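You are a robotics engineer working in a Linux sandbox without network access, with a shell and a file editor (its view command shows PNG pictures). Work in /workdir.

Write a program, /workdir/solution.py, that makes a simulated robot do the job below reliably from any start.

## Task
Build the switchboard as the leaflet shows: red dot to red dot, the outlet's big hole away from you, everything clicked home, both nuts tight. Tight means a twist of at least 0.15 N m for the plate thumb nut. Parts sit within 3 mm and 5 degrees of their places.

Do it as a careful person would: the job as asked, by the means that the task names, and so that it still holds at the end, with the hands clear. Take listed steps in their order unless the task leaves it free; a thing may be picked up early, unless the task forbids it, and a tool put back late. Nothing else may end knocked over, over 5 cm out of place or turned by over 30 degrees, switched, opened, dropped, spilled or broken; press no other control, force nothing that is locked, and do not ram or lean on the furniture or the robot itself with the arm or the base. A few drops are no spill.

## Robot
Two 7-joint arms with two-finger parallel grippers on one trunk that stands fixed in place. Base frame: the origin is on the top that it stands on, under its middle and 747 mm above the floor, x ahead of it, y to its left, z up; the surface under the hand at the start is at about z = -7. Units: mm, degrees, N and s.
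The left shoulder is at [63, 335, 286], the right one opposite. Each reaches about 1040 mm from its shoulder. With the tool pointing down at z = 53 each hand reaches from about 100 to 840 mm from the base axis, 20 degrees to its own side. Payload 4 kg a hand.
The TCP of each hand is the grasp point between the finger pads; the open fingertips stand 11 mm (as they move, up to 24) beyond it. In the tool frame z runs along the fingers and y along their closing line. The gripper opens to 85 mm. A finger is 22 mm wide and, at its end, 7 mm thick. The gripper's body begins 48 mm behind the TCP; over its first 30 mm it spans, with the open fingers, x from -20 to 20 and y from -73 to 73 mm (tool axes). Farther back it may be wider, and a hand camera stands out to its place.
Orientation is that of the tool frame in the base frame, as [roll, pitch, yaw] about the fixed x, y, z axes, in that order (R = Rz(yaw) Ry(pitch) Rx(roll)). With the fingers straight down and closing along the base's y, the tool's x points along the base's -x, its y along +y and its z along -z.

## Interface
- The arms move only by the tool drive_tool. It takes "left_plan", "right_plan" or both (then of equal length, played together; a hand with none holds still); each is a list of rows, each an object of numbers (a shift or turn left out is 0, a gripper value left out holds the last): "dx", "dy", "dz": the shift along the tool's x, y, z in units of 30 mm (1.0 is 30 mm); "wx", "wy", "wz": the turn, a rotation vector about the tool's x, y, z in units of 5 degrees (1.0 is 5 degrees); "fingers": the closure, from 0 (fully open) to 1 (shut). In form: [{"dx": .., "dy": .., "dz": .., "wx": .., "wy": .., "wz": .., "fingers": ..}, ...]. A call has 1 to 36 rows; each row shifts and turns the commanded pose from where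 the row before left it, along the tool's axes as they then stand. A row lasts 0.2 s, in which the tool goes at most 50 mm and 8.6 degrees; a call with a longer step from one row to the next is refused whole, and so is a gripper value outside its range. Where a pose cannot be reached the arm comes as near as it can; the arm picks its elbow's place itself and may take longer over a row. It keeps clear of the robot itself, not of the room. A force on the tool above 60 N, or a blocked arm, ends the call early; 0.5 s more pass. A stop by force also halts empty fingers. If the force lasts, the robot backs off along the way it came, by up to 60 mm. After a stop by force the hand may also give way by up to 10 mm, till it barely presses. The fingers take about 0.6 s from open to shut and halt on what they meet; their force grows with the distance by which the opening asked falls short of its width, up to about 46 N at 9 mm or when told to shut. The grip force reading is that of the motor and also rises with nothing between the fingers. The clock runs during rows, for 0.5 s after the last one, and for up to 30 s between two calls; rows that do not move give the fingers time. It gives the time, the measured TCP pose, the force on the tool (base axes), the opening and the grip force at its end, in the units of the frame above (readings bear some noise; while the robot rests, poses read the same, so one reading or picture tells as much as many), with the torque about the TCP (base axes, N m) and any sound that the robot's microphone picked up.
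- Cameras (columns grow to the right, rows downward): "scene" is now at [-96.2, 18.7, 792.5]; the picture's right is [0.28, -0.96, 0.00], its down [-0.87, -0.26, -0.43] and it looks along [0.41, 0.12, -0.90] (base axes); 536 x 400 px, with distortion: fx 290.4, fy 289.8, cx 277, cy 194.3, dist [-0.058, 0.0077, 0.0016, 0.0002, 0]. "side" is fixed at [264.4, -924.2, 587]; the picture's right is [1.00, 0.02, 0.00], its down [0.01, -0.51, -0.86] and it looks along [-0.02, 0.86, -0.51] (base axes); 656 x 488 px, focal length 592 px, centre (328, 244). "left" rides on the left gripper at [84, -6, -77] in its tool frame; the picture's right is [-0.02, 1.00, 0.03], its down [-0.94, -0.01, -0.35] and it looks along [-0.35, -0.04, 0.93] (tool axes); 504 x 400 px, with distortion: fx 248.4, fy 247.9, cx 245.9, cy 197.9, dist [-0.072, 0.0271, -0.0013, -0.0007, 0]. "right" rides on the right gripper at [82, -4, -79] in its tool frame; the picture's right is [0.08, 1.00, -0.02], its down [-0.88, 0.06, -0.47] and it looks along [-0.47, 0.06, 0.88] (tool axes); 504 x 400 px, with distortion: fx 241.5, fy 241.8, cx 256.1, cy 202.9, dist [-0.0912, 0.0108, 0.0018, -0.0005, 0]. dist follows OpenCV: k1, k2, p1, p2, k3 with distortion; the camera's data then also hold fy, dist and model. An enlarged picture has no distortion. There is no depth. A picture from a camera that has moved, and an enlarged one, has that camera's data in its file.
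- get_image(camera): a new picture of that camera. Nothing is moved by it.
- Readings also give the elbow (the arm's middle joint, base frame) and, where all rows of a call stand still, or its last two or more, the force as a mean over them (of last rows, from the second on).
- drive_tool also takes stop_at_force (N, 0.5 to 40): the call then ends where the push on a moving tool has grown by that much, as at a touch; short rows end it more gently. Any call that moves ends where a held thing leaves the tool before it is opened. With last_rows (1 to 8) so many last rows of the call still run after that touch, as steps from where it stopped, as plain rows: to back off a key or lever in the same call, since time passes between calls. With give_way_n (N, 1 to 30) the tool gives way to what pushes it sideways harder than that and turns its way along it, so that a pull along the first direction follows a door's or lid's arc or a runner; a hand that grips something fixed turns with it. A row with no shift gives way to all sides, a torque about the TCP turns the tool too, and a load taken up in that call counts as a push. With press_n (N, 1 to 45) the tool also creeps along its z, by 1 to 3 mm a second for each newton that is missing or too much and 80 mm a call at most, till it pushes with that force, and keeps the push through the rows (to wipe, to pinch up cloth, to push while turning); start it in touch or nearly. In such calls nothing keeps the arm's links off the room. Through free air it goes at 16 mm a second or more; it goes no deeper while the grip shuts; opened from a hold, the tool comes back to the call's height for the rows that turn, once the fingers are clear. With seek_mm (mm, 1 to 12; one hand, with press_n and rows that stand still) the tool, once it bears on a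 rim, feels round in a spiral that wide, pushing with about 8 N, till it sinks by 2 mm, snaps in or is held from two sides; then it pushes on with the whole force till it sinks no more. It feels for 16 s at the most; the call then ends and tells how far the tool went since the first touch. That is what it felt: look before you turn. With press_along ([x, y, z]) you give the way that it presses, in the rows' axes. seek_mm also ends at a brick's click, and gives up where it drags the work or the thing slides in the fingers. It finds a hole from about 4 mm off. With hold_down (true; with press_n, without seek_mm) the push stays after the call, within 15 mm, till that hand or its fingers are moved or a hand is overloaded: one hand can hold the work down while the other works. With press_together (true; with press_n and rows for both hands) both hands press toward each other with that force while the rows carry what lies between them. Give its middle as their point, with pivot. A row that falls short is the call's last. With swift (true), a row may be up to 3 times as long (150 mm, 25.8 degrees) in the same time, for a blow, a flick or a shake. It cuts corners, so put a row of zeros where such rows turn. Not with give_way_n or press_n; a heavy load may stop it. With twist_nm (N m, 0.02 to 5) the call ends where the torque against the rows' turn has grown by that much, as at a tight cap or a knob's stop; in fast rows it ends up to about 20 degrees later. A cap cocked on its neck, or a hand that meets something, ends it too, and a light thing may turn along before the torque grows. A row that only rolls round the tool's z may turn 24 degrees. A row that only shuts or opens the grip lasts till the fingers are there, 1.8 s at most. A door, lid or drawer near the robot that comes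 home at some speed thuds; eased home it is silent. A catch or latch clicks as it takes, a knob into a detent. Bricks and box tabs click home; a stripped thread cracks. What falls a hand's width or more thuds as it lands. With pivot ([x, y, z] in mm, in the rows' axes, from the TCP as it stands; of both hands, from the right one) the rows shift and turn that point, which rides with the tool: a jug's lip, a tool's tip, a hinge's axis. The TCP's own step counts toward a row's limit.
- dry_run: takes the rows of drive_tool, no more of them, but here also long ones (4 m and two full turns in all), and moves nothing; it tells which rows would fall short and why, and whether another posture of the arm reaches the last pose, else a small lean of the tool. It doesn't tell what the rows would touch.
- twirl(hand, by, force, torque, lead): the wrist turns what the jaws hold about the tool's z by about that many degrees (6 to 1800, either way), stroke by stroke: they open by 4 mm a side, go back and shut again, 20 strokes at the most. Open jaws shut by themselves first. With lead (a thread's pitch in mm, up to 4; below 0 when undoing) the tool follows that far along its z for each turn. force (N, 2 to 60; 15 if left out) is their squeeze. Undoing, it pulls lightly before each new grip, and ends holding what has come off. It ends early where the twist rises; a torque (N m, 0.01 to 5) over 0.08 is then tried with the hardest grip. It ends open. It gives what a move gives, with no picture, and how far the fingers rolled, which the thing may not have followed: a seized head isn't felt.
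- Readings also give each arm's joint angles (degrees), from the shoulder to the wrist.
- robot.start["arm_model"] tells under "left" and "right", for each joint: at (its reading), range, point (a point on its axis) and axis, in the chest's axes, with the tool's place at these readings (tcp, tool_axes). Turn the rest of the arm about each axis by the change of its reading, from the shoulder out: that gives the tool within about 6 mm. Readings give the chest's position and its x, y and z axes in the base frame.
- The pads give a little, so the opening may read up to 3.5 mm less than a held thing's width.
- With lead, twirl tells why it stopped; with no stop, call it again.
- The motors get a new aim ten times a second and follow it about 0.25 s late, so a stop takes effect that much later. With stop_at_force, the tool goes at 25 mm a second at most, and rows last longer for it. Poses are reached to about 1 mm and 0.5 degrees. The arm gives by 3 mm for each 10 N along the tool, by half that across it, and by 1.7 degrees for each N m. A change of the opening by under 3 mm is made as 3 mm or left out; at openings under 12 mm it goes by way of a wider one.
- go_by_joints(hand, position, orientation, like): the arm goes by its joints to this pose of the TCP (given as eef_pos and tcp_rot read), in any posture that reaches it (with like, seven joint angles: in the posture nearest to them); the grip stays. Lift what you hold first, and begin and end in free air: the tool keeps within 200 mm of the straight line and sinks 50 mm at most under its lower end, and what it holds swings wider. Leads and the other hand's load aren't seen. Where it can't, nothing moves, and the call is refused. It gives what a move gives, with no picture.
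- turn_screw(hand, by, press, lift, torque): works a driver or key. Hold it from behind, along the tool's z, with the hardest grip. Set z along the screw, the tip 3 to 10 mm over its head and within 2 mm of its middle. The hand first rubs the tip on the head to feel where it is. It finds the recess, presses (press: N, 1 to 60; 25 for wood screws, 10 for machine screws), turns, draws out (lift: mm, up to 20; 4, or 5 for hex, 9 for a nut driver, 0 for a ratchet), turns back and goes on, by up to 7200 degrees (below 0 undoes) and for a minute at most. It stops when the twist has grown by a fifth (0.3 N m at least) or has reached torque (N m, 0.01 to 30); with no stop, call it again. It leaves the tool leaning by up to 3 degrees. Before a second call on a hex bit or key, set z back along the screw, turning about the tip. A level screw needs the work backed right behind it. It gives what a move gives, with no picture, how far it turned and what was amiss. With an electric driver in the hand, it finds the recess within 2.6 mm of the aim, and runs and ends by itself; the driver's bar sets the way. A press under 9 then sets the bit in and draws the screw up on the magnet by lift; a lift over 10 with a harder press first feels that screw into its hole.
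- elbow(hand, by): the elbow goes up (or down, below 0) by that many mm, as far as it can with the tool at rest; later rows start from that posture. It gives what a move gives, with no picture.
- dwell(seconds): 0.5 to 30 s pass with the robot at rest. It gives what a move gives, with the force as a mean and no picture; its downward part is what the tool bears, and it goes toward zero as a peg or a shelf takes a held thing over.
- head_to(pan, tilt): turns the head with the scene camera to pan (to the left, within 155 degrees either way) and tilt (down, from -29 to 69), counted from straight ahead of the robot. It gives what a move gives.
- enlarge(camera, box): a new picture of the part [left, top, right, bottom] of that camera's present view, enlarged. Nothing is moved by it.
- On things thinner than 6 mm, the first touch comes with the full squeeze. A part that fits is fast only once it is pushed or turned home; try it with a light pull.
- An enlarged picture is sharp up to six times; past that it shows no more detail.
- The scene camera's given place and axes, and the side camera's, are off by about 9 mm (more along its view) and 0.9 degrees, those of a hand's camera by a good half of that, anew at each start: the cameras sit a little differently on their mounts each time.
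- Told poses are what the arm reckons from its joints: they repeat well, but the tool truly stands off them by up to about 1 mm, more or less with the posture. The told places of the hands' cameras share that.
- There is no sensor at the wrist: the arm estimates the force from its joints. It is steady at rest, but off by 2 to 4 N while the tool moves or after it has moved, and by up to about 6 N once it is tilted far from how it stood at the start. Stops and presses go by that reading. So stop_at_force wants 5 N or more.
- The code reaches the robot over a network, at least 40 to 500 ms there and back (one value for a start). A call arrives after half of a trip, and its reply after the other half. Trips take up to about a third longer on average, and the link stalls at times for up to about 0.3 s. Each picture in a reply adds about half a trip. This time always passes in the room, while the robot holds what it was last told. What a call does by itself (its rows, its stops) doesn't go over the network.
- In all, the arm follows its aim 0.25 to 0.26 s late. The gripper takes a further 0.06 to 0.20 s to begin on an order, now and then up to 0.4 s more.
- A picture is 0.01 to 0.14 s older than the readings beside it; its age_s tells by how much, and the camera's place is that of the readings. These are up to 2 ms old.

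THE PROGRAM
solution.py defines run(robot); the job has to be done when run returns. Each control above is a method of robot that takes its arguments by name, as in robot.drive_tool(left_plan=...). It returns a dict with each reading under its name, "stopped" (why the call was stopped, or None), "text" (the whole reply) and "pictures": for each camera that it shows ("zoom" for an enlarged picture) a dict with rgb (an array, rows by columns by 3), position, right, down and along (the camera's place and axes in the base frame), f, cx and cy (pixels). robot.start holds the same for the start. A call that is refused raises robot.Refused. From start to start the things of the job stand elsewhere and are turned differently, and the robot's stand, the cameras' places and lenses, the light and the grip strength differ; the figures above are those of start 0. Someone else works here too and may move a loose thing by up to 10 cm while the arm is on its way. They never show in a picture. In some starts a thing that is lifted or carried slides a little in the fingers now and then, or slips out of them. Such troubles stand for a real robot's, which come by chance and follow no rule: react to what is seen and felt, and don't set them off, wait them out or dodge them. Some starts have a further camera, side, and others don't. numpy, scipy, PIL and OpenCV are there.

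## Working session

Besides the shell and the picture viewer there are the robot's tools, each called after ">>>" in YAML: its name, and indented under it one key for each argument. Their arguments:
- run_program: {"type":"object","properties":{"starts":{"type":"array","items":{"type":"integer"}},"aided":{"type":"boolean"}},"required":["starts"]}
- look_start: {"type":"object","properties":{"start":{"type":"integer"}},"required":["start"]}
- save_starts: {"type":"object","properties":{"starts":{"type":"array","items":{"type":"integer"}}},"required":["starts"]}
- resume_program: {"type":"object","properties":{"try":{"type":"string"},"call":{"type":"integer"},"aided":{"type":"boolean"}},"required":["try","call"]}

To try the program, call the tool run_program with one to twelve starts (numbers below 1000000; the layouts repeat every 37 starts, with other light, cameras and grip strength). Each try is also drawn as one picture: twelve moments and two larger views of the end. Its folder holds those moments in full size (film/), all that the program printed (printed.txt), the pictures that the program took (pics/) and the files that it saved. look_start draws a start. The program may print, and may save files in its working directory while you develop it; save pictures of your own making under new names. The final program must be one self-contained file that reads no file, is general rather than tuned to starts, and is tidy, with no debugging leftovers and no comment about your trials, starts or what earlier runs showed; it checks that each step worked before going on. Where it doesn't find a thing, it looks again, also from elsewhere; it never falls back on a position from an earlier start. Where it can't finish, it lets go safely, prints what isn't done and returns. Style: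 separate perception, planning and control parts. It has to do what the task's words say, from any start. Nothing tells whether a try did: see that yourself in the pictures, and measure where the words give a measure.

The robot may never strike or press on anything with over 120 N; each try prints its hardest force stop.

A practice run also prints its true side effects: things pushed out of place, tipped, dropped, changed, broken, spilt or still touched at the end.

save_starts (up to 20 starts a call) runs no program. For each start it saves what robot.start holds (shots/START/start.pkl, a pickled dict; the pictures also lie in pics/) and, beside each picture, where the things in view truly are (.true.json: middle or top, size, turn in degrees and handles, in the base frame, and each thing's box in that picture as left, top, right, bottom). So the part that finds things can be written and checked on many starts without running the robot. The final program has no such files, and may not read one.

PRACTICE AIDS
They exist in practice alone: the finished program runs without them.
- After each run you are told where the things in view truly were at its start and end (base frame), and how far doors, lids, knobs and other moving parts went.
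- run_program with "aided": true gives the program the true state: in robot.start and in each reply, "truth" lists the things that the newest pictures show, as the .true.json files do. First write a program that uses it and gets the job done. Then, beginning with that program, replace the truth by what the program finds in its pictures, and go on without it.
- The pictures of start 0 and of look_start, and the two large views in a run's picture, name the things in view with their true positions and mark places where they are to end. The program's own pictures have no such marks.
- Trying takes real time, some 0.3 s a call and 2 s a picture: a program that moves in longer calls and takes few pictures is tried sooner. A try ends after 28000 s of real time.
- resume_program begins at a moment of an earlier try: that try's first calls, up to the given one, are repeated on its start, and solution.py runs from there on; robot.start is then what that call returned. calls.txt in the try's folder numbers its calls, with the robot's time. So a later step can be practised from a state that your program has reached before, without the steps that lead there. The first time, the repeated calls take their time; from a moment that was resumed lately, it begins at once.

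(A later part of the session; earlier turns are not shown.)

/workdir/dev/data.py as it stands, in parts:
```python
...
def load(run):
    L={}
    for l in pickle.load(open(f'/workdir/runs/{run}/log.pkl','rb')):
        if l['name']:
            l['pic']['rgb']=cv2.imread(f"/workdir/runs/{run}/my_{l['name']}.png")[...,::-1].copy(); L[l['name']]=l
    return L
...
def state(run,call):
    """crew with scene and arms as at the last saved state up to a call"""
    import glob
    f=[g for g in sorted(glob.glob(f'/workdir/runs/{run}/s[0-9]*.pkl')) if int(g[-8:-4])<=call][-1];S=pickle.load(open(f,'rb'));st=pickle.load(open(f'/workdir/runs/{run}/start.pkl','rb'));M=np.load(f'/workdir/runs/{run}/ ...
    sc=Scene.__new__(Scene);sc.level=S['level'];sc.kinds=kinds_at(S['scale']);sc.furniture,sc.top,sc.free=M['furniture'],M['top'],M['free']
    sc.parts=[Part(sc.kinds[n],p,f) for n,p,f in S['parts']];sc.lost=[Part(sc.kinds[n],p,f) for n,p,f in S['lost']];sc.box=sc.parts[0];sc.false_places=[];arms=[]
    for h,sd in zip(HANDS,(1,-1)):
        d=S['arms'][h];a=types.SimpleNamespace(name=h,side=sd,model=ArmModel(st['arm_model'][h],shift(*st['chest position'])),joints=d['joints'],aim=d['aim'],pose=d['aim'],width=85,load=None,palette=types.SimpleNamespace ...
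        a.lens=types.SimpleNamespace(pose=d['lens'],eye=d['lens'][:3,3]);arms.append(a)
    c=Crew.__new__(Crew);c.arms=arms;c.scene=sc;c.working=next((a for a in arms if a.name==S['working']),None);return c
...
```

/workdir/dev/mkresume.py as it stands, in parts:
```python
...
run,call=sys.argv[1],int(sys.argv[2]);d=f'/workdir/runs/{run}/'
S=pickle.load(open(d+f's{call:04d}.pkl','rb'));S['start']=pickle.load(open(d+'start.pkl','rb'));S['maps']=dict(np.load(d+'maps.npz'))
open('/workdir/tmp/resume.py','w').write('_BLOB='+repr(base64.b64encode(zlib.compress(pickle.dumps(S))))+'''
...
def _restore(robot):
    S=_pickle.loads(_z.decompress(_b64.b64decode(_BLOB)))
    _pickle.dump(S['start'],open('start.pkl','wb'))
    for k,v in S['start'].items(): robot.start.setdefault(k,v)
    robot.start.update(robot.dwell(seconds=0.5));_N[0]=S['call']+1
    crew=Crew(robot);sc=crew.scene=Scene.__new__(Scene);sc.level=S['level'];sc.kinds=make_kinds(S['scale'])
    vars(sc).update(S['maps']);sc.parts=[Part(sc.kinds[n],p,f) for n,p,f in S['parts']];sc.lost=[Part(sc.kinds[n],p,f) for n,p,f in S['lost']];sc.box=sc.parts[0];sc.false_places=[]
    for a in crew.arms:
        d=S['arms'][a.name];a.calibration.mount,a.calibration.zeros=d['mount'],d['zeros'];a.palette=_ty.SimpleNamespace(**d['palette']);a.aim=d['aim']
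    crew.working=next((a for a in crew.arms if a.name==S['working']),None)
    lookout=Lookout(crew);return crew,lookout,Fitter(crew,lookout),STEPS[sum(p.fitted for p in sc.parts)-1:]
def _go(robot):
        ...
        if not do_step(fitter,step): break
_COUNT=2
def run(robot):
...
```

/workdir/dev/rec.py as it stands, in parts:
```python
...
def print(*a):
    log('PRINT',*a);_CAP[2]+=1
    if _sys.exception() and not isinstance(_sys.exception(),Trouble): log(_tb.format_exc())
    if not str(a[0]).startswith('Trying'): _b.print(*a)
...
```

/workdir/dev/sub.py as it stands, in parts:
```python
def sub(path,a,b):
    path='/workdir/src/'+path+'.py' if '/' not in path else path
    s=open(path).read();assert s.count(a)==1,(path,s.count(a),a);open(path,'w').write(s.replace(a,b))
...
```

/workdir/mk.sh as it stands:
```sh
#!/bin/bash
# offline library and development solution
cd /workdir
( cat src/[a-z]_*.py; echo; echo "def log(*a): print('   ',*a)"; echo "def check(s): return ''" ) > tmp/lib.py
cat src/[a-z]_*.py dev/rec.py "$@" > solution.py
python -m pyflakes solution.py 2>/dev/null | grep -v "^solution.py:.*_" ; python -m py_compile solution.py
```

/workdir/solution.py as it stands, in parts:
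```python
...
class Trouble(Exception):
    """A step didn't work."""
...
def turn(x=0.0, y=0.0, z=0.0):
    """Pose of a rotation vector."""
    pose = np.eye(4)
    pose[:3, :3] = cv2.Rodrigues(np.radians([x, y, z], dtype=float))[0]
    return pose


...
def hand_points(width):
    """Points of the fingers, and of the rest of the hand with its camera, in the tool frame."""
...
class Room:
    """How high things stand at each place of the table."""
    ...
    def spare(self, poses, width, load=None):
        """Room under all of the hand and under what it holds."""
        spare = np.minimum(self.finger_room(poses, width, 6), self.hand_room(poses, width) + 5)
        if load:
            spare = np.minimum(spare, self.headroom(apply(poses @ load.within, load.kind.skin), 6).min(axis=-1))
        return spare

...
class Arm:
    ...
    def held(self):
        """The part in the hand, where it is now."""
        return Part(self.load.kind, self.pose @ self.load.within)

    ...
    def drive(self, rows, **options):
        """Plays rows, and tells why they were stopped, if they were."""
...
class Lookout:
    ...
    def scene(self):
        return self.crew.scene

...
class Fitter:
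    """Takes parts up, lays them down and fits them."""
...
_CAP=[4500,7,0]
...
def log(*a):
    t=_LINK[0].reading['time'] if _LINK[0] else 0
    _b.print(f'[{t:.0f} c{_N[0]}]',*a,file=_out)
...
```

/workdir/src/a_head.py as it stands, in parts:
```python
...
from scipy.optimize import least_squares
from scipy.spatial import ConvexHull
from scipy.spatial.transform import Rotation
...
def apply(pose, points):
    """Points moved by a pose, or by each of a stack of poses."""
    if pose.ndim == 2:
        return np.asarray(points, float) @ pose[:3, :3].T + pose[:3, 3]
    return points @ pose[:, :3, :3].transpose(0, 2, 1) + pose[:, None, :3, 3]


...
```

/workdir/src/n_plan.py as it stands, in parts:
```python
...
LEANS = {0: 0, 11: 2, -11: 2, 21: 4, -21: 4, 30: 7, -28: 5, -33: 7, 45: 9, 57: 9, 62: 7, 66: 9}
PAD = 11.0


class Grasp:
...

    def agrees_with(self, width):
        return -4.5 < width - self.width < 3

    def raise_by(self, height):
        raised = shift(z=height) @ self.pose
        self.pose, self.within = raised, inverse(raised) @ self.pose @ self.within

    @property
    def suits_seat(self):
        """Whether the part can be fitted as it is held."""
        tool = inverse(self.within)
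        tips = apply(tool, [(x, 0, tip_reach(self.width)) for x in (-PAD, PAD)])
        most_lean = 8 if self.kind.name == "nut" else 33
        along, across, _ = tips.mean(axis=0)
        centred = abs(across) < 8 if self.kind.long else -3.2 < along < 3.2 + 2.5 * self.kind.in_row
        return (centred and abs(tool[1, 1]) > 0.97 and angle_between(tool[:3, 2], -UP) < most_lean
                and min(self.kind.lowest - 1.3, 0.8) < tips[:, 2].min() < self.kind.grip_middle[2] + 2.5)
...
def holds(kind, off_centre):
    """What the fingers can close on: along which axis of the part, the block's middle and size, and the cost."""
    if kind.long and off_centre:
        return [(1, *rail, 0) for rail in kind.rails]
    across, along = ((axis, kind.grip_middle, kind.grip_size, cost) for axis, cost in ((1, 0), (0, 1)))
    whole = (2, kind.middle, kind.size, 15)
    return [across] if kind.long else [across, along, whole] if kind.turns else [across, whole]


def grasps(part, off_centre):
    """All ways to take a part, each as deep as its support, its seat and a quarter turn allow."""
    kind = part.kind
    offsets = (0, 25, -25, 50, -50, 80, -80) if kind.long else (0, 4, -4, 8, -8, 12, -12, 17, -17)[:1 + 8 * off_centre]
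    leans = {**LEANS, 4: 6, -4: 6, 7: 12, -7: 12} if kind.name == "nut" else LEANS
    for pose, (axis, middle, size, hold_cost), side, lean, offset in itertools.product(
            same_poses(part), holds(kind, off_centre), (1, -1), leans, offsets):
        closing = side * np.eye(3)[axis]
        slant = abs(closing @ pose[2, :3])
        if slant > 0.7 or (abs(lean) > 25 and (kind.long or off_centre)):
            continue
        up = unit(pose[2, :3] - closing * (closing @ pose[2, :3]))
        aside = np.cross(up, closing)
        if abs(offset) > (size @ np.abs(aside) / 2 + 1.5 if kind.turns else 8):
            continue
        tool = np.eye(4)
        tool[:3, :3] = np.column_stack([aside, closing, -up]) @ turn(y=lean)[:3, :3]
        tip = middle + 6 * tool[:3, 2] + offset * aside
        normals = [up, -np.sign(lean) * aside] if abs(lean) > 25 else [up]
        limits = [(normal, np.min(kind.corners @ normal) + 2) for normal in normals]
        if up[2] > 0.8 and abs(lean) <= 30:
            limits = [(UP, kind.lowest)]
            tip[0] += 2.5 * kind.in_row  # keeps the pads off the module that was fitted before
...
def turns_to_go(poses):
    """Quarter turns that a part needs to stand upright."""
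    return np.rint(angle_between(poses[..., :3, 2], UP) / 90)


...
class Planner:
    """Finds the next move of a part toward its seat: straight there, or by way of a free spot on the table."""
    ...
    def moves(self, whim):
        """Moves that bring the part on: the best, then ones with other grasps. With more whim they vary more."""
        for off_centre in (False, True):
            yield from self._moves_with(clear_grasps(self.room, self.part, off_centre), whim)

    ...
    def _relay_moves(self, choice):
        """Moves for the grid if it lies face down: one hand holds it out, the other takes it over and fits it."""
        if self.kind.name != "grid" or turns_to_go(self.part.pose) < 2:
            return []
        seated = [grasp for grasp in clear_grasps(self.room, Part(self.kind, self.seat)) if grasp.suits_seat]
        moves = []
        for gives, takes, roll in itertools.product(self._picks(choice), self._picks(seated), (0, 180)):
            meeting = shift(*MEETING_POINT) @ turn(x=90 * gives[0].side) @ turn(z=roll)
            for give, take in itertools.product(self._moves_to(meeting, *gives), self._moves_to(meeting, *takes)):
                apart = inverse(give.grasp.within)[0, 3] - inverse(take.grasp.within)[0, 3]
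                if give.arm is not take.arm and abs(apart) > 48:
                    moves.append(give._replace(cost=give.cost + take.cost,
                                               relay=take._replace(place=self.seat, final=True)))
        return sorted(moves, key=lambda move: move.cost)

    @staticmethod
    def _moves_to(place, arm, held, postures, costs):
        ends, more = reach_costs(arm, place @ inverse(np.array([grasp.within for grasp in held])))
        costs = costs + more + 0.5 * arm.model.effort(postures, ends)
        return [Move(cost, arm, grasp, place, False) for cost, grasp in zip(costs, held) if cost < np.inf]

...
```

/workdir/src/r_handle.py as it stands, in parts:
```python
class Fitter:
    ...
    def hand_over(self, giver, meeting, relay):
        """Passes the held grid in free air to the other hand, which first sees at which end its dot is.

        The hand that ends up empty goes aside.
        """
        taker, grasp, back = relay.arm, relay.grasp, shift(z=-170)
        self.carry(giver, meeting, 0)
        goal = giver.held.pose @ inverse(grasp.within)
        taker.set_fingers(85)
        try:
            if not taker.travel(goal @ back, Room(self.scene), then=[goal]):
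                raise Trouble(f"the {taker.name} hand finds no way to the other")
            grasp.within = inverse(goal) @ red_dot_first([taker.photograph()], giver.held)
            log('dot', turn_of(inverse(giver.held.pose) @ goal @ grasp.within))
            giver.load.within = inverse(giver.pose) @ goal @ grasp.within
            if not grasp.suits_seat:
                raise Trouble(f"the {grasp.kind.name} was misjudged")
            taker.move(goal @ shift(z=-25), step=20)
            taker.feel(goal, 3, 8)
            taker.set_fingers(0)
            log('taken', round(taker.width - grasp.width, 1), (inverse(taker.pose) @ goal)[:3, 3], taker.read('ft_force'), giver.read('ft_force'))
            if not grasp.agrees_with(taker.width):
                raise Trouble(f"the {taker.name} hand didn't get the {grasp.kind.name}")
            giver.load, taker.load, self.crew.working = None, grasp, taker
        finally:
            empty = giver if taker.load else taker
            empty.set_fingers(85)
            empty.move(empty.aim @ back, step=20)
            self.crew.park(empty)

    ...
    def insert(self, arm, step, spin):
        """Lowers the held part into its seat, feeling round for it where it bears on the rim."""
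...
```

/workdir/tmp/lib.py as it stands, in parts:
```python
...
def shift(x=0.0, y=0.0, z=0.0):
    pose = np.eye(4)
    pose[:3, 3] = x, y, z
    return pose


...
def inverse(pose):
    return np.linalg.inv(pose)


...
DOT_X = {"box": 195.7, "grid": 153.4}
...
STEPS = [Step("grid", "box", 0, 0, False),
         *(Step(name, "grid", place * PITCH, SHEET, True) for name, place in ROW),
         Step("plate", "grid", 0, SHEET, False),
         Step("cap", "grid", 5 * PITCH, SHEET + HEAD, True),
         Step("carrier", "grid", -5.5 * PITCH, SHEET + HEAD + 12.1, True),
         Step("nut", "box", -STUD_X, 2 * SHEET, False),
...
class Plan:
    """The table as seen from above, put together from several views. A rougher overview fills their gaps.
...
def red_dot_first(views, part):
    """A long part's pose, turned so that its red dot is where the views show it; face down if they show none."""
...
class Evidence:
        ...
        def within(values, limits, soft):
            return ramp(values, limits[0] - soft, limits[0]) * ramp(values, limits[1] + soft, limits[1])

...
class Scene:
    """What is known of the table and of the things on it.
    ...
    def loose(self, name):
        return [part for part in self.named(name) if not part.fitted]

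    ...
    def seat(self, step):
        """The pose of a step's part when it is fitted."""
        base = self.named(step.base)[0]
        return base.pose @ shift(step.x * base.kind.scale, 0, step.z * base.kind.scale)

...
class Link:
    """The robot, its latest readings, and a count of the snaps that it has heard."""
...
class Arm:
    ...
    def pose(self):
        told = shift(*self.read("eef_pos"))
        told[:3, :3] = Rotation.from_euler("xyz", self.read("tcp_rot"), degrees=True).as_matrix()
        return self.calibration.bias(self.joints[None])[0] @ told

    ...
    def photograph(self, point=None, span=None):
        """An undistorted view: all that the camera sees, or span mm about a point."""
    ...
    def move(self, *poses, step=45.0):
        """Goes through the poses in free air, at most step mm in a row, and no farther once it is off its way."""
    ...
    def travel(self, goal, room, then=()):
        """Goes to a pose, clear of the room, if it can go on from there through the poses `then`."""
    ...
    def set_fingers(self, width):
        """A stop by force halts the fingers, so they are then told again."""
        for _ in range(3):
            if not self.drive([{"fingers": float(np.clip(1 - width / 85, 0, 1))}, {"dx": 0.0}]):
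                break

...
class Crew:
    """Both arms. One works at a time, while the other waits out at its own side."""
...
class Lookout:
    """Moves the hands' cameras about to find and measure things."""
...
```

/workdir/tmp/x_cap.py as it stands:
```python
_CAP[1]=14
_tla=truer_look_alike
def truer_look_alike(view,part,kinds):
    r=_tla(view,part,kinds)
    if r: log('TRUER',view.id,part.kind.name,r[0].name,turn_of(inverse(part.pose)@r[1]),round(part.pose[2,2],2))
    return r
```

```bash
cd /workdir && cat src/f_survey.py src/k_kin.py; grep -n "red_dot_first" src/*
```

```text
class Plan:
    """The table as seen from above, put together from several views. A rougher overview fills their gaps.

    `wall` is a pose on the table's far edge, with its x pointing into the wall behind it.
    """

    CELL = 2.0
    CORNER = np.float32([-300, -1150])
    SHAPE = (680, 1150)
    BANDS = [np.s_[row:row + 40] for row in range(0, 680, 40)]

    def __init__(self, views, level, overview=None):
        self.level, self.wall = level, overview.wall if overview else np.eye(4)
        shares = self.blend(views, self.points(level + 12), lambda view: [view.colours.table, view.colours.wood, 1])
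        self.table, self.wood, self.other = shares[0], shares[1], shares[2] - shares[0] - shares[1]
        self.bare = self._bare(views)
        if overview:
            self.bare |= self.grown(overview.bare, -30)
        self.top = self.footprint(self.points()[largest_piece(self.bare)][::7])
        if not overview:
            box = self.locate(make_kinds(1.04)["box"], self.top)
            self.wall = straight_side(self.points()[self.bare & self.top][::5], heading(box[:3, 1]), 35)

    @classmethod
    def cells(cls, points):
        """Row and column of points."""
        return (np.asarray(points)[..., :2] - cls.CORNER) / cls.CELL

    @classmethod
    def at(cls, layer, points):
        """What a layer holds under points."""
        cells = np.clip(cls.cells(points) + 0.5, 0, np.subtract(cls.SHAPE, 1)).astype(int)
        return layer[cells[..., 0], cells[..., 1]]

    @classmethod
    def points(cls, z=0.0):
        x, y = np.indices(cls.SHAPE, np.float32) * cls.CELL + cls.CORNER[:, None, None]
        return np.dstack([x, y, np.full_like(x, z)])

    @classmethod
    def footprint(cls, points):
        mask = np.zeros(cls.SHAPE, np.uint8)
        fill_hull(mask, cls.cells(points)[:, ::-1], 1)
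        return mask > 0

    @classmethod
    def depth_in(cls, mask):
        """How many mm each cell lies inside a mask."""
        return cv2.distanceTransform(mask.astype(np.uint8), cv2.DIST_L2, 5) * cls.CELL

    @classmethod
    def grown(cls, mask, by):
        """A mask grown by so many mm, or shrunk if that is below 0."""
        return cls.depth_in(~mask) <= by if by > 0 else cls.depth_in(mask) > -by

    @classmethod
    def blend(cls, views, points, layers_of):
        """What layers of the views show at these points, trusting steep views most; 0 where unseen."""
        sums = None
        for view in views:
            clear = view.clear.astype(np.float32)
            image = np.dstack([layer * clear for layer in layers_of(view)] + [clear])
            sums = np.zeros((*cls.SHAPE, image.shape[2]), np.float32) if sums is None else sums
            for rows in cls.BANDS:
                pixels = view.project(points[rows])
                weight = view.shows(pixels, 1) * unit(view.eye - points[rows])[..., 2] ** 8
                sums[rows] += view.sample(image, pixels) * weight[..., None]
            view.forget()
        *totals, trust = cv2.split(sums)
        return [np.where(trust > 0.02, total / (trust + 1e-9), 0) for total in totals]

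    def _bare(self, views):
        """Where any view shows the bare table."""
        points = self.points(self.level)
        seen = np.zeros(self.SHAPE, bool)
        for view in views:
            table = ndimage.binary_erosion(view.colours.table > 0.7, np.ones((2, 2)))
            for rows in self.BANDS:
                pixels, steep = view.project(points[rows]), unit(view.eye - points[rows])[..., 2] > 0.45
                seen[rows] |= view.pick(table, pixels) & view.shows(pixels, 1) & steep
            view.forget()
        return self.grown(self.grown(seen, -4), 4)

    def locate(self, kind, ground, taken=()):
        """The pose, at height 0, at which a long thing's top view best matches what lies on some ground."""
        free = ground.copy()
        for part in taken:
            free &= ~self.footprint(part.corners)
        layers = [cv2.pyrDown(layer * free) for layer in (self.table, self.wood, self.other)]
        half = int(kind.size[0] / self.CELL / 4) + 8
        best = (-np.inf, None)
        for yaw in heading(self.wall[:3, 0]) + np.arange(-195.0, 15.0, 1.5):
            drawing = np.zeros((4 * half + 1,) * 2, np.uint8)
            for solid in kind.solids:
                cells = apply(turn(z=yaw), solid.corners)[:, 1::-1] / self.CELL + 2 * half
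                fill_hull(drawing, cells, 1 if solid.colour == "wood" else 2)
            solid, around = drawing > 0, self.grown(drawing > 0, 14) & (drawing == 0)
            patterns = [around / around.sum(), (drawing == 1) / solid.sum(), (drawing == 2) / solid.sum()]
            score = sum(cv2.filter2D(layer, -1, 4 * cv2.pyrDown(pattern), borderType=cv2.BORDER_CONSTANT)
                        for layer, pattern in zip(layers, patterns)) - 1
            if score.max() > best[0]:
                cell = np.unravel_index(score.argmax(), score.shape)
                best = (score.max(), shift(*(self.CORNER + 2 * self.CELL * np.array(cell))) @ turn(z=yaw))
        return best[1]

    def furniture(self, known):
        """Heights of what isn't of the kit: rests, leaflet, clutter, the wall and the robot's trunk."""
        explained = ~self.grown(self.top, -15)
        for corners in [part.corners for part in known] + [solid.corners for solid in TRUNK]:
            explained |= self.footprint(corners)
        explained = self.grown(explained, 5)
        to_wall, beyond = depth_from(self.wall, self.points()), self.depth_in(~self.top)
        heights = np.where(to_wall < 20, 2000, np.clip(2 * (beyond - 100), 0, 250)).astype(np.float32)
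        heights[(self.wood > 0.4) & ~explained] = 11
        ahead = (self.points()[..., 0] > 200) | (to_wall < 230)
        bulky = self.grown(self.grown(~self.bare & ~explained & ahead, -30), 45) & ~self.bare
        pieces, count = ndimage.label(bulky & ~explained)
        for piece in range(1, count + 1):
            heights = np.maximum(heights, self._bulk_heights(self.points()[pieces == piece]))
        return stand_on(heights + np.float32(self.level), np.eye(4), TRUNK)

    def _bulk_heights(self, points):
        """A wide thing is taken to slope up from its front edge, like the leaflet; a small one is a lump."""
        area = self.grown(self.footprint(points), 6)
        if np.ptp(points @ self.wall[:3, 1]) < 250:
            return area * np.float32(100 if len(points) > 700 else 0)
        front = straight_side(points[::3], heading(-self.wall[:3, 0]), 45)
        return (area * np.clip(1.6 * (depth_from(front, self.points()) + 10), 0, 280)).astype(np.float32)


def depth_from(side, points):
    """How far points lie on the inner side of a straight side."""
    return (side[:3, 3] - points) @ side[:3, 0]


def straight_side(points, bearing, spread):
    """The straightest side of a patch that faces about so, as a pose on that side whose x points out of the patch."""
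    sides = turns(np.outer(bearing + np.arange(-spread, spread, 0.5), UP))
    reach = points @ sides[:, :3, 0].T
    outmost = np.percentile(reach, 99.7, axis=0)
    best = np.argmax(np.sum(reach > outmost - 10, axis=0))
    return sides[best] @ shift(outmost[best])


def largest_piece(mask):
    pieces, _ = ndimage.label(mask)
    return pieces == np.argmax(np.bincount(pieces.ravel())[1:]) + 1


def stand_on(heights, pose, solids):
    """Raises a plan of heights to the tops of these solids."""
    for solid in solids:
        corners = apply(pose, solid.corners)
        cells = Plan.cells(corners)
        low = np.maximum(cells.min(axis=0).astype(int), 0)
        high = np.maximum(cells.max(axis=0).astype(int) + 2, 0)
        patch = heights[low[0]:high[0], low[1]:high[1]]
        if patch.size:
            tops = np.full(patch.shape, -np.inf, np.float32)
            fill_hull(tops, (cells - low)[:, ::-1], float(corners[:, 2].max()))
            np.maximum(patch, tops, out=patch)
    return heights


def red_dot_first(views, part):
    """A long part's pose, turned so that its red dot is where the views show it; face down if they show none."""
    dot = next(solid for solid in part.kind.solids if solid.colour == "red").corners.mean(axis=0)
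    ring = np.array([turn(z=angle)[:3, 0] for angle in range(0, 360, 30)])

    def redness(pose):
        steps = []
        for view in views:
            pixels = view.project(apply(pose, dot + np.array([2.0, 7.0])[:, None, None] * ring))
            if view.shows(pixels, 1).all():
                inner, outer = np.median(view.sample(view.colours.green + view.colours.blue / 2, pixels), axis=1)
                steps.append(outer - inner)
        return np.percentile(steps, 75) if steps else 0.1

    pose = max((part.pose, part.pose @ turn(z=180)), key=redness)
    return pose if redness(pose) > 0.04 else part.pose @ shift(*2 * part.kind.middle) @ turn(x=180)


# =============================================================================
# Planning
# =============================================================================

class ArmModel:
    """Kinematics of one arm, from the model that the robot tells, and the wall that it has to keep off."""

    SWIVELS = np.radians([0.0, 15, -15, 30, -30])[:, None]

    def __init__(self, model, chest, wall):
        self.wall = wall
        self.low, self.high = np.array(model["range"], float).T
        self.points, self.axes = np.zeros((7, 3)), np.zeros((7, 3))
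        frame = chest.copy()
        for i, (point, axis) in enumerate(zip(np.array(model["point"]), np.array(model["axis"]))):
            self.points[i], self.axes[i] = apply(frame, point), unit(frame[:3, :3] @ axis)
            frame = frame @ shift(*point) @ turn(*(-axis * model["at"][i])) @ shift(*-point)
        tool = shift(*model["tcp"])
        tool[:3, :3] = Rotation.from_matrix(np.array(model["tool_axes"]).T).as_matrix()
        self.tool = frame @ tool
        self.shoulder = np.array([*self.points[0, :2], self.points[1, 2]])
        self.upper, self.fore = np.diff(self.points[[1, 3, 5], 2])
        self.hand = self.tool[2, 3] - self.points[5, 2]
        self.signs = np.sign(self.axes.sum(axis=1))

    def forward(self, postures):
        """Tool poses for rows of joint angles."""
        frames = np.eye(4)
        for point, axis, angles in zip(self.points, self.axes, postures.T):
            frames = frames @ turns(np.outer(angles, axis), point) @ shift(*-point)
        return frames @ self.tool

    def postures(self, poses):
        """For each tool pose the easiest elbow-up posture and its strain, which is inf out of reach."""
        reach = (poses[:, :3, 3] - self.hand * poses[:, :3, 2] - self.shoulder)[:, None]
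        span, along = norm(reach)[..., None], unit(reach)
        foot = (self.upper ** 2 - self.fore ** 2 + span ** 2) / (2 * span)
        above = unit(UP - along * along[..., 2:])
        out = above * np.cos(self.SWIVELS) + np.cross(along, above) * np.sin(self.SWIVELS)
        elbow = foot * along + np.sqrt(np.maximum(self.upper ** 2 - foot ** 2, 1.0)) * out
        upper, fore = unit(elbow), unit(reach - elbow)
        hinge = unit(np.cross(upper, fore))
        shoulder = self._zyz(np.stack([np.cross(hinge, upper), hinge, upper], -1))
        shoulder = np.where(np.abs(shoulder[..., 2:]) > 90, shoulder * [1, -1, 1] + [180, 0, 180], shoulder)
        wrist = np.stack([np.cross(hinge, fore), hinge, fore], -2) @ poses[:, None, :3, :3] @ self.tool[:3, :3].T
        bend = angle_between(upper, fore)[..., None]
        postures = wrap(np.concatenate([shoulder, bend, self._zyz(wrist)], -1) * self.signs)
        strain = self.strain(postures) + self._crowding(elbow, reach)
        return postures[np.arange(len(poses)), strain.argmin(axis=1)], strain.min(axis=1)

    def strain(self, postures):
        """How awkward postures are: near a stop, nearly stretched, or with twisted links."""
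        room = np.minimum(postures - self.low, self.high - postures)
        room[..., 3] = np.minimum(room[..., 3] * 3, (postures[..., 3] - 14) / 1.5)
        room[..., 5] = np.minimum(room[..., 5], postures[..., 5] - 10)
        margin = room.min(axis=-1)
        twist = 0.3 * np.abs(postures[..., 2]) + 0.1 * np.abs(postures[..., 4])
        return np.where(margin < 1.5, np.inf, 3 * np.maximum(0, 20 - margin) + twist)

    def _crowding(self, elbow, reach):
        """The strain of links near the post, the other arm or the wall, as they are or with the elbow right up."""
        links = [0.8 * elbow, *(elbow + share * (reach - elbow) for share in (0, 0.33, 0.67, 1))]
        x, y, z = np.moveaxis(self.shoulder + links, -1, 0)
        to_post, to_arm = np.hypot(x - 10 + z / 4, y), np.hypot(x - self.shoulder[0], y + self.shoulder[1]) - 20
        distance = np.min([to_post, to_arm, depth_from(self.wall, self.shoulder + links)], axis=(0, 1))
        distance = np.minimum(distance, distance[:, :1])
        return np.where(distance < 115, np.inf, np.maximum(170 - distance, 0))

    def elbow_height(self, posture):
        return self.shoulder[2] + self.upper * np.cos(np.radians(posture[1]))

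    @staticmethod
    def stretched(posture):
        """A like posture with the hand pointing down, well away from the column."""
        return np.array([posture[0] - posture[2] / 2, 22, 0, 108, 0, 50, posture[6]])

    @staticmethod
    def effort(before, after):
        """About how many seconds it takes from one posture to another."""
        return np.max(np.abs(after - before) / [25, 25, 80, 25, 40, 40, 40], axis=-1)

    @staticmethod
    def _zyz(frames):
        return np.degrees(np.stack([np.arctan2(frames[..., 1, 2], frames[..., 0, 2]),
                                    np.arccos(np.clip(frames[..., 2, 2], -1, 1)),
                                    np.arctan2(frames[..., 2, 1], -frames[..., 2, 0])], -1))
src/f_survey.py:167:def red_dot_first(views, part):
src/g_recognise.py:309:    return max((sighting(kind, red_dot_first(views, Part(kind, best.pose @ turn(z=angle)))) for angle in (0, 180)),
src/q_look.py:257:            part.pose = red_dot_first(views, part)
src/r_handle.py:116:            grasp.within = inverse(goal) @ red_dot_first([taker.photograph()], giver.held)
```

```bash
cd /workdir && cp -r src tmp/src_052 && python - <<'E'
import sys;sys.path.insert(0,'dev')
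from sub import sub
sub('src/n_plan.py','''        return [(1, *rail, 0) for rail in kind.rails]''','''        return [(axis, *rail, 0) for rail in kind.rails for axis in (1, 2)]''')
sub('src/n_plan.py','''        if slant > 0.7 or (abs(lean) > 25 and (kind.long or off_centre)):''','''        if slant > STEEP or (abs(lean) > 25 and (kind.long or off_centre)):''')
sub('src/n_plan.py','''        if abs(offset) > (size @ np.abs(aside) / 2 + 1.5 if kind.turns else 8):
            continue''','''        if abs(offset) > (size @ np.abs(aside) / 2 + 1.5 if kind.turns else 8) or (kind.middle - middle) @ up > 15:
            continue''')
sub('src/n_plan.py','''PAD = 11.0
''','''PAD = 11.0
STEEP = 0.75  # the most that the closing line may slope, as a sine
''')
sub('src/n_plan.py','''        """Moves for the grid if it lies face down: one hand holds it out, the other takes it over and fits it."""
        if self.kind.name != "grid" or turns_to_go(self.part.pose) < 2:''','''        """Moves for a long part on its edge or face down: one hand holds it out, the other takes it and fits it."""
        if not self.kind.long or self.part.pose[2, 2] > STEEP:''')
sub('src/n_plan.py','''                if give.arm is not take.arm and abs(apart) > 48:''','''                facing = give.grasp.within[2, :3] @ take.grasp.within[2, :3] < -0.5
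                if give.arm is not take.arm and abs(apart) > (48 if facing else 70):''')
sub('src/r_handle.py','''        """Passes the held grid in free air to the other hand, which first sees at which end its dot is.

        The hand that ends up empty goes aside.
        """
        taker, grasp, back = relay.arm, relay.grasp, shift(z=-170)''','''        """Passes a long part in free air to the other hand, which first sees at which end the grid's dot is.

        The hand that ends up empty goes aside.
        """
        taker, grasp = relay.arm, relay.grasp''')
sub('src/r_handle.py','''            if not taker.travel(goal @ back, Room''','''            if not taker.travel(goal @ shift(z=-170), Room''')
sub('src/r_handle.py','''            grasp.within = inverse(goal) @ red_dot_first([taker.photograph()], giver.held)
''','''            if grasp.kind.name in DOT_X:
                grasp.within = inverse(goal) @ red_dot_first([taker.photograph()], giver.held)
''')
sub('src/r_handle.py','''            empty.set_fingers(85)
            empty.move(empty.aim @ back, step=20)
''','''            empty.set_fingers(empty.width + 30)
            clear = empty.aim @ shift(z=-50)
            empty.move(clear, shift(y=120 * empty.side) @ clear, step=20)
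''')
sub('dev/data.py',"shift(*st['chest position'])),","shift(*st['chest position']),wall),")
sub('dev/data.py',"    sc=Scene.__new__(Scene)","    import os;wf=f'/workdir/runs/{run}/wall.npy';wall=np.load(wf) if os.path.exists(wf) else shift(850)\n    sc=Scene.__new__(Scene)")
sub('dev/mkresume.py',"S['maps']=dict(np.load(d+'maps.npz'))","S['maps']=dict(np.load(d+'maps.npz'));import os;S['wall']=np.load(d+'wall.npy') if os.path.exists(d+'wall.npy') else np.array([[1,0,0,850],[0,1,0,0],[0,0,1,0],[0,0,0,1.]])")
sub('dev/mkresume.py',"crew=Crew(robot)","crew=Crew(Link(robot),S['wall'])")
sub('dev/mkresume.py',"lookout=Lookout(crew)","lookout=Lookout(crew,_ty.SimpleNamespace(wall=S['wall'],level=S['level'],bare=np.zeros(Plan.SHAPE,bool)))")
E
./mk.sh tmp/x_cap.py; cd dev; cat > t78.py <<'E'
from data import *
c=state('052_start21',1174);sc=c.scene;p=sc.loose('plate')[0];step=[s for s in STEPS if s.name=='plate'][0]
t=time.time();pl=Planner(c,p,sc.seat(step))
for m in itertools.islice(pl.moves(0),6):
    print(round(time.time()-t,1),m.arm.name,round(m.cost,1),m.final,m.grasp.width,m.grasp.opening,inverse(m.grasp.within)[:3,3],m.grasp.pose[:3,2],m.grasp.pose[:3,0],m.relay and (m.relay.arm.name,inverse(m.relay.grasp.within)[:3,3]),(m.place@inverse(m.grasp.within))[:3,[0,2,3]].T.round(1).tolist())
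E
export OMP_NUM_THREADS=1; python t78.py
```

```text
0.4 right 25.5 False 7.718150707823191 27.71815070782319 [-28.19 -42.62   3.86] [ 0.32 -0.49 -0.81] [ 0.68  0.72 -0.16] ('left', array([50. , -0. , 20.9])) [[-1.0, -0.0, -0.2], [0.2, 0.0, -1.0], [391.8, 3.9, 412.6]]
0.5 right 26.8 False 7.718150707823191 27.71815070782319 [-31.22 -41.79   3.86] [ 0.2  -0.6  -0.77] [ 0.73  0.62 -0.3 ] ('left', array([50. , -0. , 20.9])) [[-0.9, -0.0, -0.3], [0.3, 0.0, -0.9], [388.8, 3.9, 411.8]]
0.7 right 28.1 False 7.718150707823191 27.71815070782319 [-49.74 -43.25   3.86] [ 0.45 -0.34 -0.83] [0.61 0.8  0.  ] ('left', array([25. ,  0. , 20.9])) [[-1.0, -0.0, 0.0], [-0.0, 0.0, -1.0], [370.3, 3.9, 413.3]]
0.8 right 28.8 False 7.718150707823191 27.71815070782319 [-28.19 -42.62   3.86] [ 0.32 -0.49 -0.81] [-0.68 -0.72  0.16] ('left', array([50. , -0. , 20.9])) [[1.0, 0.0, 0.2], [0.2, 0.0, -1.0], [391.8, 3.9, 412.6]]
1.0 left 29.8 False 7.718150707823191 27.71815070782319 [76.3  43.29  3.86] [ 0.56 -0.18 -0.81] [0.51 0.85 0.16] ('right', array([ 0. ,  0. , 20.9])) [[1.0, 0.0, 0.2], [0.2, -0.0, -1.0], [496.3, -3.9, 413.3]]
```

```bash
cd /workdir && python - <<'E'
import sys;sys.path.insert(0,'dev')
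from sub import sub
sub('src/n_plan.py','''            for give, take in itertools.product(self._moves_to(meeting, *gives), self._moves_to(meeting, *takes)):
                apart = inverse(give.grasp.within)[0, 3] - inverse(take.grasp.within)[0, 3]
                facing = give.grasp.within[2, :3] @ take.grasp.within[2, :3] < -0.5
                if give.arm is not take.arm and abs(apart) > (48 if facing else 70):
                    moves.append(give._replace(cost=give.cost + take.cost,
                                               relay=take._replace(place=self.seat, final=True)))
        return sorted(moves, key=lambda move: move.cost)
''','''            for give, take in itertools.product(self._moves_to(meeting, *gives), self._moves_to(meeting, *takes)):
                if give.arm is not take.arm and abs(give.grasp.along - take.grasp.along) > 48:
                    moves.append(give._replace(cost=give.cost + take.cost,
                                               relay=take._replace(place=self.seat, final=True)))
        moves.sort(key=lambda move: move.cost)
        return list(itertools.dropwhile(lambda move: move.grasp.distance_to(move.relay.grasp) < 22, moves))
''')
sub('src/n_plan.py','''    @property
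    def suits_seat(self):''','''    def distance_to(self, other):
        """How near the opened hand comes to one that has another grasp on the same part."""
        own, others = (apply(inverse(grasp.within), np.vstack(hand_points(min(round(grasp.width) + 30, 85))))
                       for grasp in (self, other))
        return KDTree(own).query(others)[0].min()

    @property
    def along(self):
        """How far from the part's middle the hand is, along the part."""
        return inverse(self.within)[0, 3]

    @property
    def suits_seat(self):''')
sub('src/a_head.py','import ConvexHull','import ConvexHull, KDTree')
E
./mk.sh tmp/x_cap.py; cd dev; export OMP_NUM_THREADS=1; python t78.py; cd ..; python dev/mkresume.py 052_start21 1174 && sed -i 's/^_COUNT=2/_COUNT=1/' solution.py; cat tmp/x_drop3.py
```

```text
0.4 right 25.0 False 7.718150707823191 27.71815070782319 [-53.19 -42.97   3.86] [ 0.32 -0.49 -0.81] [ 0.68  0.72 -0.16] ('left', array([ 2.56,  0.  , 22.64])) [[-1.0, -0.0, -0.2], [0.2, 0.0, -1.0], [366.8, 3.9, 413.0]]
0.5 right 25.5 False 7.718150707823191 27.71815070782319 [-31.22 -41.79   3.86] [ 0.2  -0.6  -0.77] [ 0.73  0.62 -0.3 ] ('left', array([25. ,  0. , 20.9])) [[-0.9, -0.0, -0.3], [0.3, 0.0, -0.9], [388.8, 3.9, 411.8]]
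0.7 right 28.1 False 7.718150707823191 27.71815070782319 [-49.74 -43.25   3.86] [ 0.45 -0.34 -0.83] [0.61 0.8  0.  ] ('left', array([25. ,  0. , 20.9])) [[-1.0, -0.0, 0.0], [-0.0, 0.0, -1.0], [370.3, 3.9, 413.3]]
0.8 right 28.4 False 7.718150707823191 27.71815070782319 [-53.19 -42.97   3.86] [ 0.32 -0.49 -0.81] [-0.68 -0.72  0.16] ('left', array([ 2.56,  0.  , 22.64])) [[1.0, 0.0, 0.2], [0.2, 0.0, -1.0], [366.8, 3.9, 413.0]]
1.0 right 29.2 False 7.718150707823191 27.71815070782319 [-31.22 -41.79   3.86] [ 0.2  -0.6  -0.77] [-0.73 -0.62  0.3 ] ('left', array([25. ,  0. , 20.9])) [[0.9, 0.0, 0.3], [0.3, 0.0, -0.9], [388.8, 3.9, 411.8]]
_CAP[0]=9000;_CAP[1]=12
_RNG=[None];_drv=Arm.drive
def _drive(self,rows,**o):
    if _RNG[0] is None: _RNG[0]=np.random.default_rng(int(abs(self.lens.told[0,3])*1000))
    if self.load and not o and len(rows)>1 and 'fingers' not in rows[0] and _RNG[0].uniform()<(0.3 if self.load.kind.long or not self.load.kind.in_row else 0.1)*(1 if len(rows)>9 else 0.4):
        k=_RNG[0].integers(len(rows)//2,len(rows));log('DROP',self.load.kind.name,k,len(rows))
        self.link.call('drive_tool',**{self.name+'_plan':rows[:k]+[dict(rows[k],fingers=max(0,1-(self.width+10)/85))]+rows[k+1:k+3]})
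        log('dropped at',self.pose[:3,3])
        _drv(self,[{'fingers':1.}]);self.aim=self.pose;raise Trouble('regripped after forced drop')
    return _drv(self,rows,**o)
Arm.drive=_drive
```

>>> resume_program:
  try: "052_start21"
  call: 1174
  aided: true

```text
start 21: the program ran to its end; ended at 2453 s after 60 calls; force stops 0; side effects: none; picture: runs/053_start21/film.png
truly, at the start (base frame, mm): module grid middle [430.0, 251.0, 1.0], turned -107.0 degrees; face plate middle [423.0, -280.0, 4.0], turned -97.0 degrees; fuse module middle [271.0, -237.0, 1.0], turned -141.0 degrees; indicator module middle [362.0, 533.0, 1.0], turned -6.0 degrees; outlet module middle [75.0, 220.0, 5.0], turned 54.0 degrees; switch module middle [390.0, -41.0, 1.0], turned 41.0 degrees; switch module middle [168.0, 120.0, 1.0], turned 177.0 degrees; switch module middle [324.0, -143.0, 1.0], turned -167.0 degrees; switch module middle [515.0, 256.0, 1.0], turned 13.0 degrees; switch module middle [250.0, -419.0, 1.0], turned 125.0 degrees; bell push module middle [213.0, 434.0, 1.0], turned 105.0 degrees; fan regulator module middle [91.0, -16.0, 10.0], turned -77.0 degrees; fuse carrier middle [81.0, 64.0, -3.0], turned -80.0 degrees; regulator cap middle [497.0, 56.0, -2.0], turned 77.0 degrees; plate thumb nut middle [125.0, -285.0, -2.0], turned -27.0 degrees; plate thumb nut middle [220.0, 352.0, -2.0], turned 40.0 degrees
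truly, at the end (base frame, mm): module grid middle [292.0, 87.0, 38.0], turned -91.0 degrees; face plate middle [292.0, 87.0, 46.0], turned 89.0 degrees; fuse module middle [295.0, 212.0, 44.0], turned -91.0 degrees; indicator module middle [294.0, 190.0, 43.0], turned -91.0 degrees; outlet module middle [293.0, 156.0, 41.0], turned -91.0 degrees; switch module middle [291.0, 53.0, 44.0], turned -91.0 degrees; switch module middle [293.0, 121.0, 44.0], turned -91.0 degrees; switch module middle [292.0, 76.0, 44.0], turned -91.0 degrees; switch module middle [292.0, 99.0, 44.0], turned -91.0 degrees; switch module middle [291.0, 31.0, 44.0], turned -91.0 degrees; bell push module middle [290.0, 8.0, 44.0], turned -91.0 degrees; fan regulator module middle [289.0, -26.0, 47.0], turned -91.0 degrees; fuse carrier middle [81.0, 64.0, -3.0], turned -80.0 degrees; regulator cap middle [497.0, 56.0, -2.0], turned 77.0 degrees; plate thumb nut middle [125.0, -285.0, -2.0], turned -27.0 degrees; plate thumb nut middle [220.0, 352.0, -2.0], turned 40.0 degrees
```

```bash
cd /workdir && cut -c1-170 runs/053_start21/out.txt | head -50
```

```text
[2335 c1177] WALL -0.9999999999999925 817.153744041126 [90, 90]
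[2335 c1177] ADVANCE plate [369.5 -31.9  27.2] rss 110 cpu 1
[2343 c1179]  mv left travel 30 [ 60.2 710.2 330. ] err [0.2 0.2 0. ] 0.18 [-47  12  53  92 -10  80 -77]
[2346 c1180]  posture left [-87   9   3  91   0  79 -89] err [0.5 0.1 0. ]
[2346 c1180] move plate right 25.0 [420.   0. 370.] lean 36 w 8 28 togo 1.0
[2354 c1182]  mv right travel 35 [359.   44.7 109.2] err [0.5 0.6 1.7] 0.34 [ 46  58 -44  78  56  93 -53]
[2358 c1185] confirm [ 0.1 -0.  -0. ] [-0. -0. -0.] m 0.49 s 0.99 T [-0.4  0.   0.2] tilt 56
[2360 c1186]  mv right trim 1 [370.2  34.9  86.1] err [-0.5  0.1  0.9] 0.35 [ 63  51  -8  81  36  74 -38]
[2361 c1187]  mv right trim 1 [371.   34.9  85. ] err [ 0.3  0.1 -0.2] 0.21 [ 63  51  -8  81  36  74 -39]
[2365 c1189] grip -0.1 [-1.3 -0.5  0.6] [ 0.9 -1.   0.1] 41.7
[2368 c1191]  mv right rise 1 [384.   26.   87.6] err [0.7 0.8 0.5] 0.31 [ 61  50  -7  82  36  73 -38]
[2373 c1193]  mv right travel 22 [365.    3.7 413.9] err [-0.4 -0.2  0.6] 0.31 [ 20  20 -50  69  25  92 113]
[2382 c1196]  mv left travel 31 [455.7 188.6 371.3] err [ 0.2 -0.4  0.4] 0.30 [-52  57 -59  96 -40  77  29]
[2384 c1197] dot [-0. -0. -0.]
[2387 c1198]  mv left hand_over 1 [427.2  46.4 370.5] err [ 0.1 -0.4 -0.1] 0.32 [-21  39 -27 108 -70  82  51]
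[2392 c1200] taken 0.2 [0.2 0.7 0.1] [-0.8  0.9  0.2] [ 0.   0.9 -2. ]
[2396 c1202]  mv right hand_over 2 [ 355.9 -116.4  462.7] err [-0.8 -0.3  0.1] 0.25 [ -3   4 -48  75  10  94 136]
[2408 c1205]  mv right travel 52 [  60.1 -710.   327.6] err [ 0.1 -0.  -2.4] 0.64 [-64  10  32  92  -6  79 -82]
[2410 c1206]  posture right [-85   9   5  91   0  78 -88] err [ 0.6 -0.6 -0.1]
[2413 c1208]  mv left rise 1 [421.9  22.4 394.9] err [-0.3  0.1 -0.7] 0.14 [-19  36 -29 108 -74  81  48]
[2419 c1210]  mv left travel 26 [292.3  85.  107. ] err [ 0.5 -0.1  0.1] 0.18 [ 44  27 -10 115  15  47  25]
[2419 c1211] load [0.1 0.1 0.4] [-0.  -0.2  0. ] m 0.12 s 0.91 T [ 0.2 -0.5 -0.2] tilt 0
[2419 c1212] align grid [ 0.4 -0.4 -0. ] -0.03 0.87 264
[2423 c1214]  mv left trim 1 [291.6  84.4  86.5] err [ 0.1 -0.4  0.2] 0.35 [ 44  30 -10 116  16  43  24]
[2424 c1215]  mv left trim 1 [291.3  85.5  85.9] err [-0.2  0.7 -0.4] 0.35 [ 44  29 -10 116  16  43  24]
[2426 c1216]  mv left trim 1 [291.3  84.2  86.9] err [-0.2 -0.6  0.6] 0.42 [ 45  30  -9 116  17  43  23]
[2427 c1217]  mv left trim 1 [291.5  85.4  86.3] err [-0.   0.6 -0. ] 0.24 [ 45  30 -10 116  16  43  23]
[2427 c1217] trimmed [-0.   0.6 21.7] [ 0.2  0.1 -0.1]
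[2431 c1218]   .. stopped in row 17 (left hand): the force on the tool changed by as much as was asked; the commanded pose now lies on the row's line, as far along as the
[2431 c1218] felt [0.4 0.2 1.1] [-0.2  1.4 -0.7] [-0.6 -0.1  0.2]
[2435 c1220] pressed [0.6 0.2 0.8]
[2438 c1222]  mv left rise 1 [292.2  84.  118.5] err [ 0.5 -0.1 -1.9] 0.01 [ 45  26 -10 114  14  49  26]
[2442 c1224]  mv left travel 10 [308.4 269.1 245.8] err [-0.1  0.7 -2.5] 0.22 [ -1   9 -12 110  -1  75  90]
[2445 c1227]  mv left travel 10 [410.7 314.  173.4] err [ 0.1  0.3 -3.2] 0.13 [ 2 33 -1 92  1 80 59]
[2449 c1230]  mv left travel 12 [325.9  33.3 229.1] err [-0.1  0.8 -2. ] 0.22 [ 20  25 -23  94  -6  71  73]
[2453 c1233]  mv left travel 12 [404.3  26.8 173.3] err [ 0.4  0.4 -2.5] 0.21 [29 44 -7 71 -7 86 30]
[2453 c1234] align grid [-0.1  0.2  0.2] -0.25 0.86 594
[2453 c1234] verify plate 2.8 1.3 0.8 m 0.71 s 0.95 T [ 0.2 -0.4  0. ] tilt 0
[2453 c1234] ACCEPT plate
```

View /workdir/runs/053_start21/film.png

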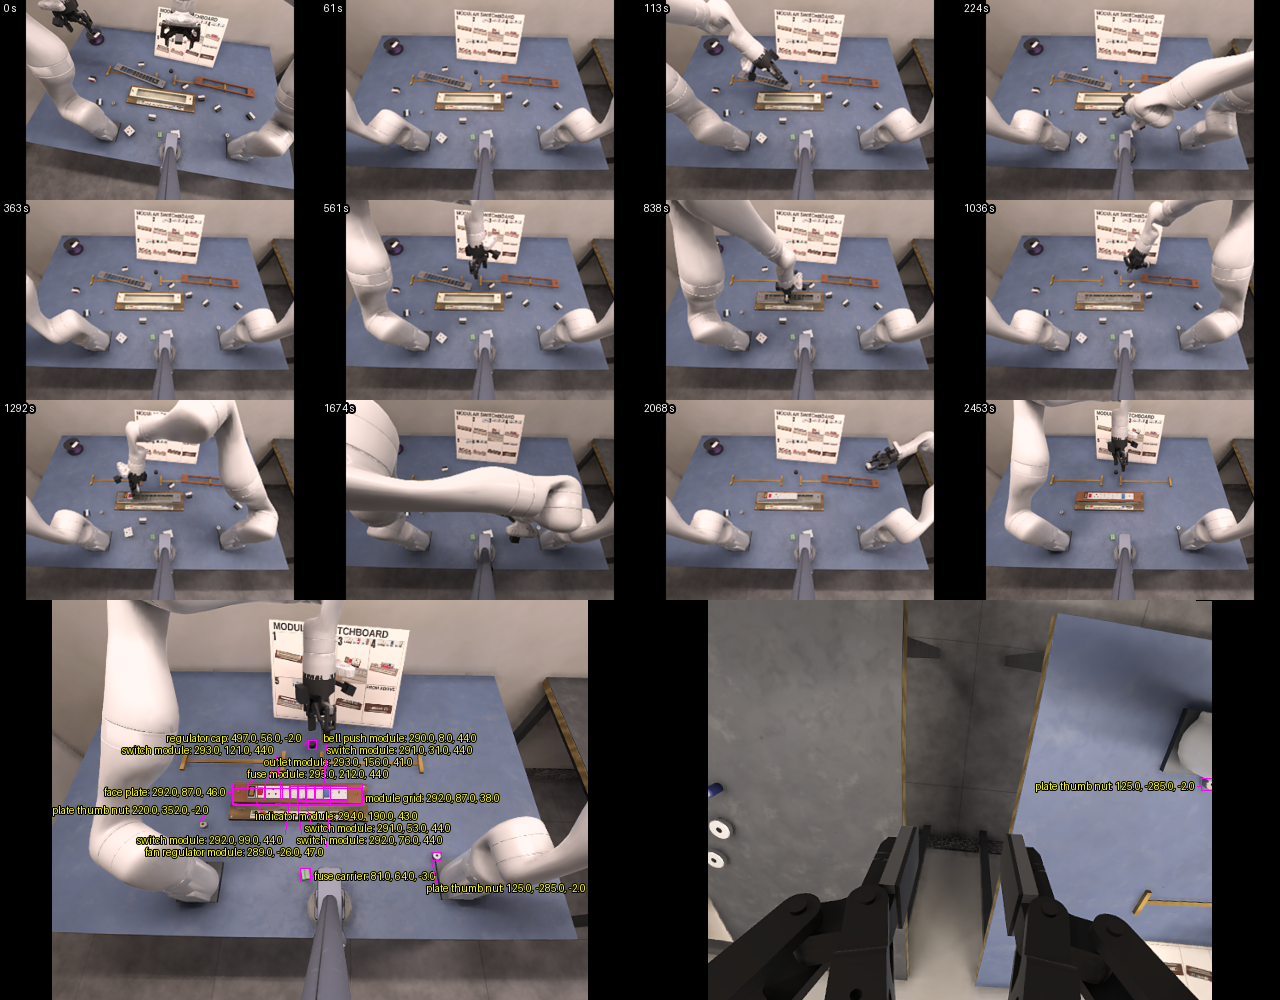

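```bash
cd /workdir && cat > tmp/x_long.py <<'E'
_CAP[0]=20000;_CAP[1]=6;_LEFT=[22];_R=np.random.default_rng(SEED);_ins=Fitter.insert
def _insert(self,arm,step,spin):
    if arm.load.kind.long and _LEFT[0]>0:
        for _ in range(20):
            place=self.scene.seat(step)@shift(_R.uniform(-200,200),_R.uniform(-60,130))@turn(z=_R.normal()*25)@spin@turn(x=_R.normal()*8)
            goal=shift(z=45+_R.uniform(0,30))@place@inverse(arm.load.within)
            if Room(self.scene).spare(goal,arm.width,arm.load)>10 and arm.travel(goal,Room(self.scene)): break
        _LEFT[0]-=1;_CAP[2]=0;log('DROP',_LEFT[0],(inverse(self.scene.seat(step))@arm.held.pose)[:3,3])
        arm.link.call('drive_tool',**{arm.name+'_plan':[{'fingers':max(0,1-(arm.width+10)/85)},{'dx':0.},{'dx':0.},{'dz':-1.},{'dz':-1.}]})
        arm.drive([{'fingers':1.}]);arm.aim=arm.pose;raise Trouble('regripped after forced drop')
    return _ins(self,arm,step,spin)
Fitter.insert=_insert
_ds=do_step
def do_step(fitter,step): return any(_ds(fitter,step) for _ in range(5))
E
sed 's/SEED/1/' tmp/x_long.py > tmp/x_l.py; python dev/mkresume.py 052_start21 1174 tmp/x_l.py && sed -i 's/^_COUNT=2/_COUNT=1/' solution.py
```

```text
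(no output)
```

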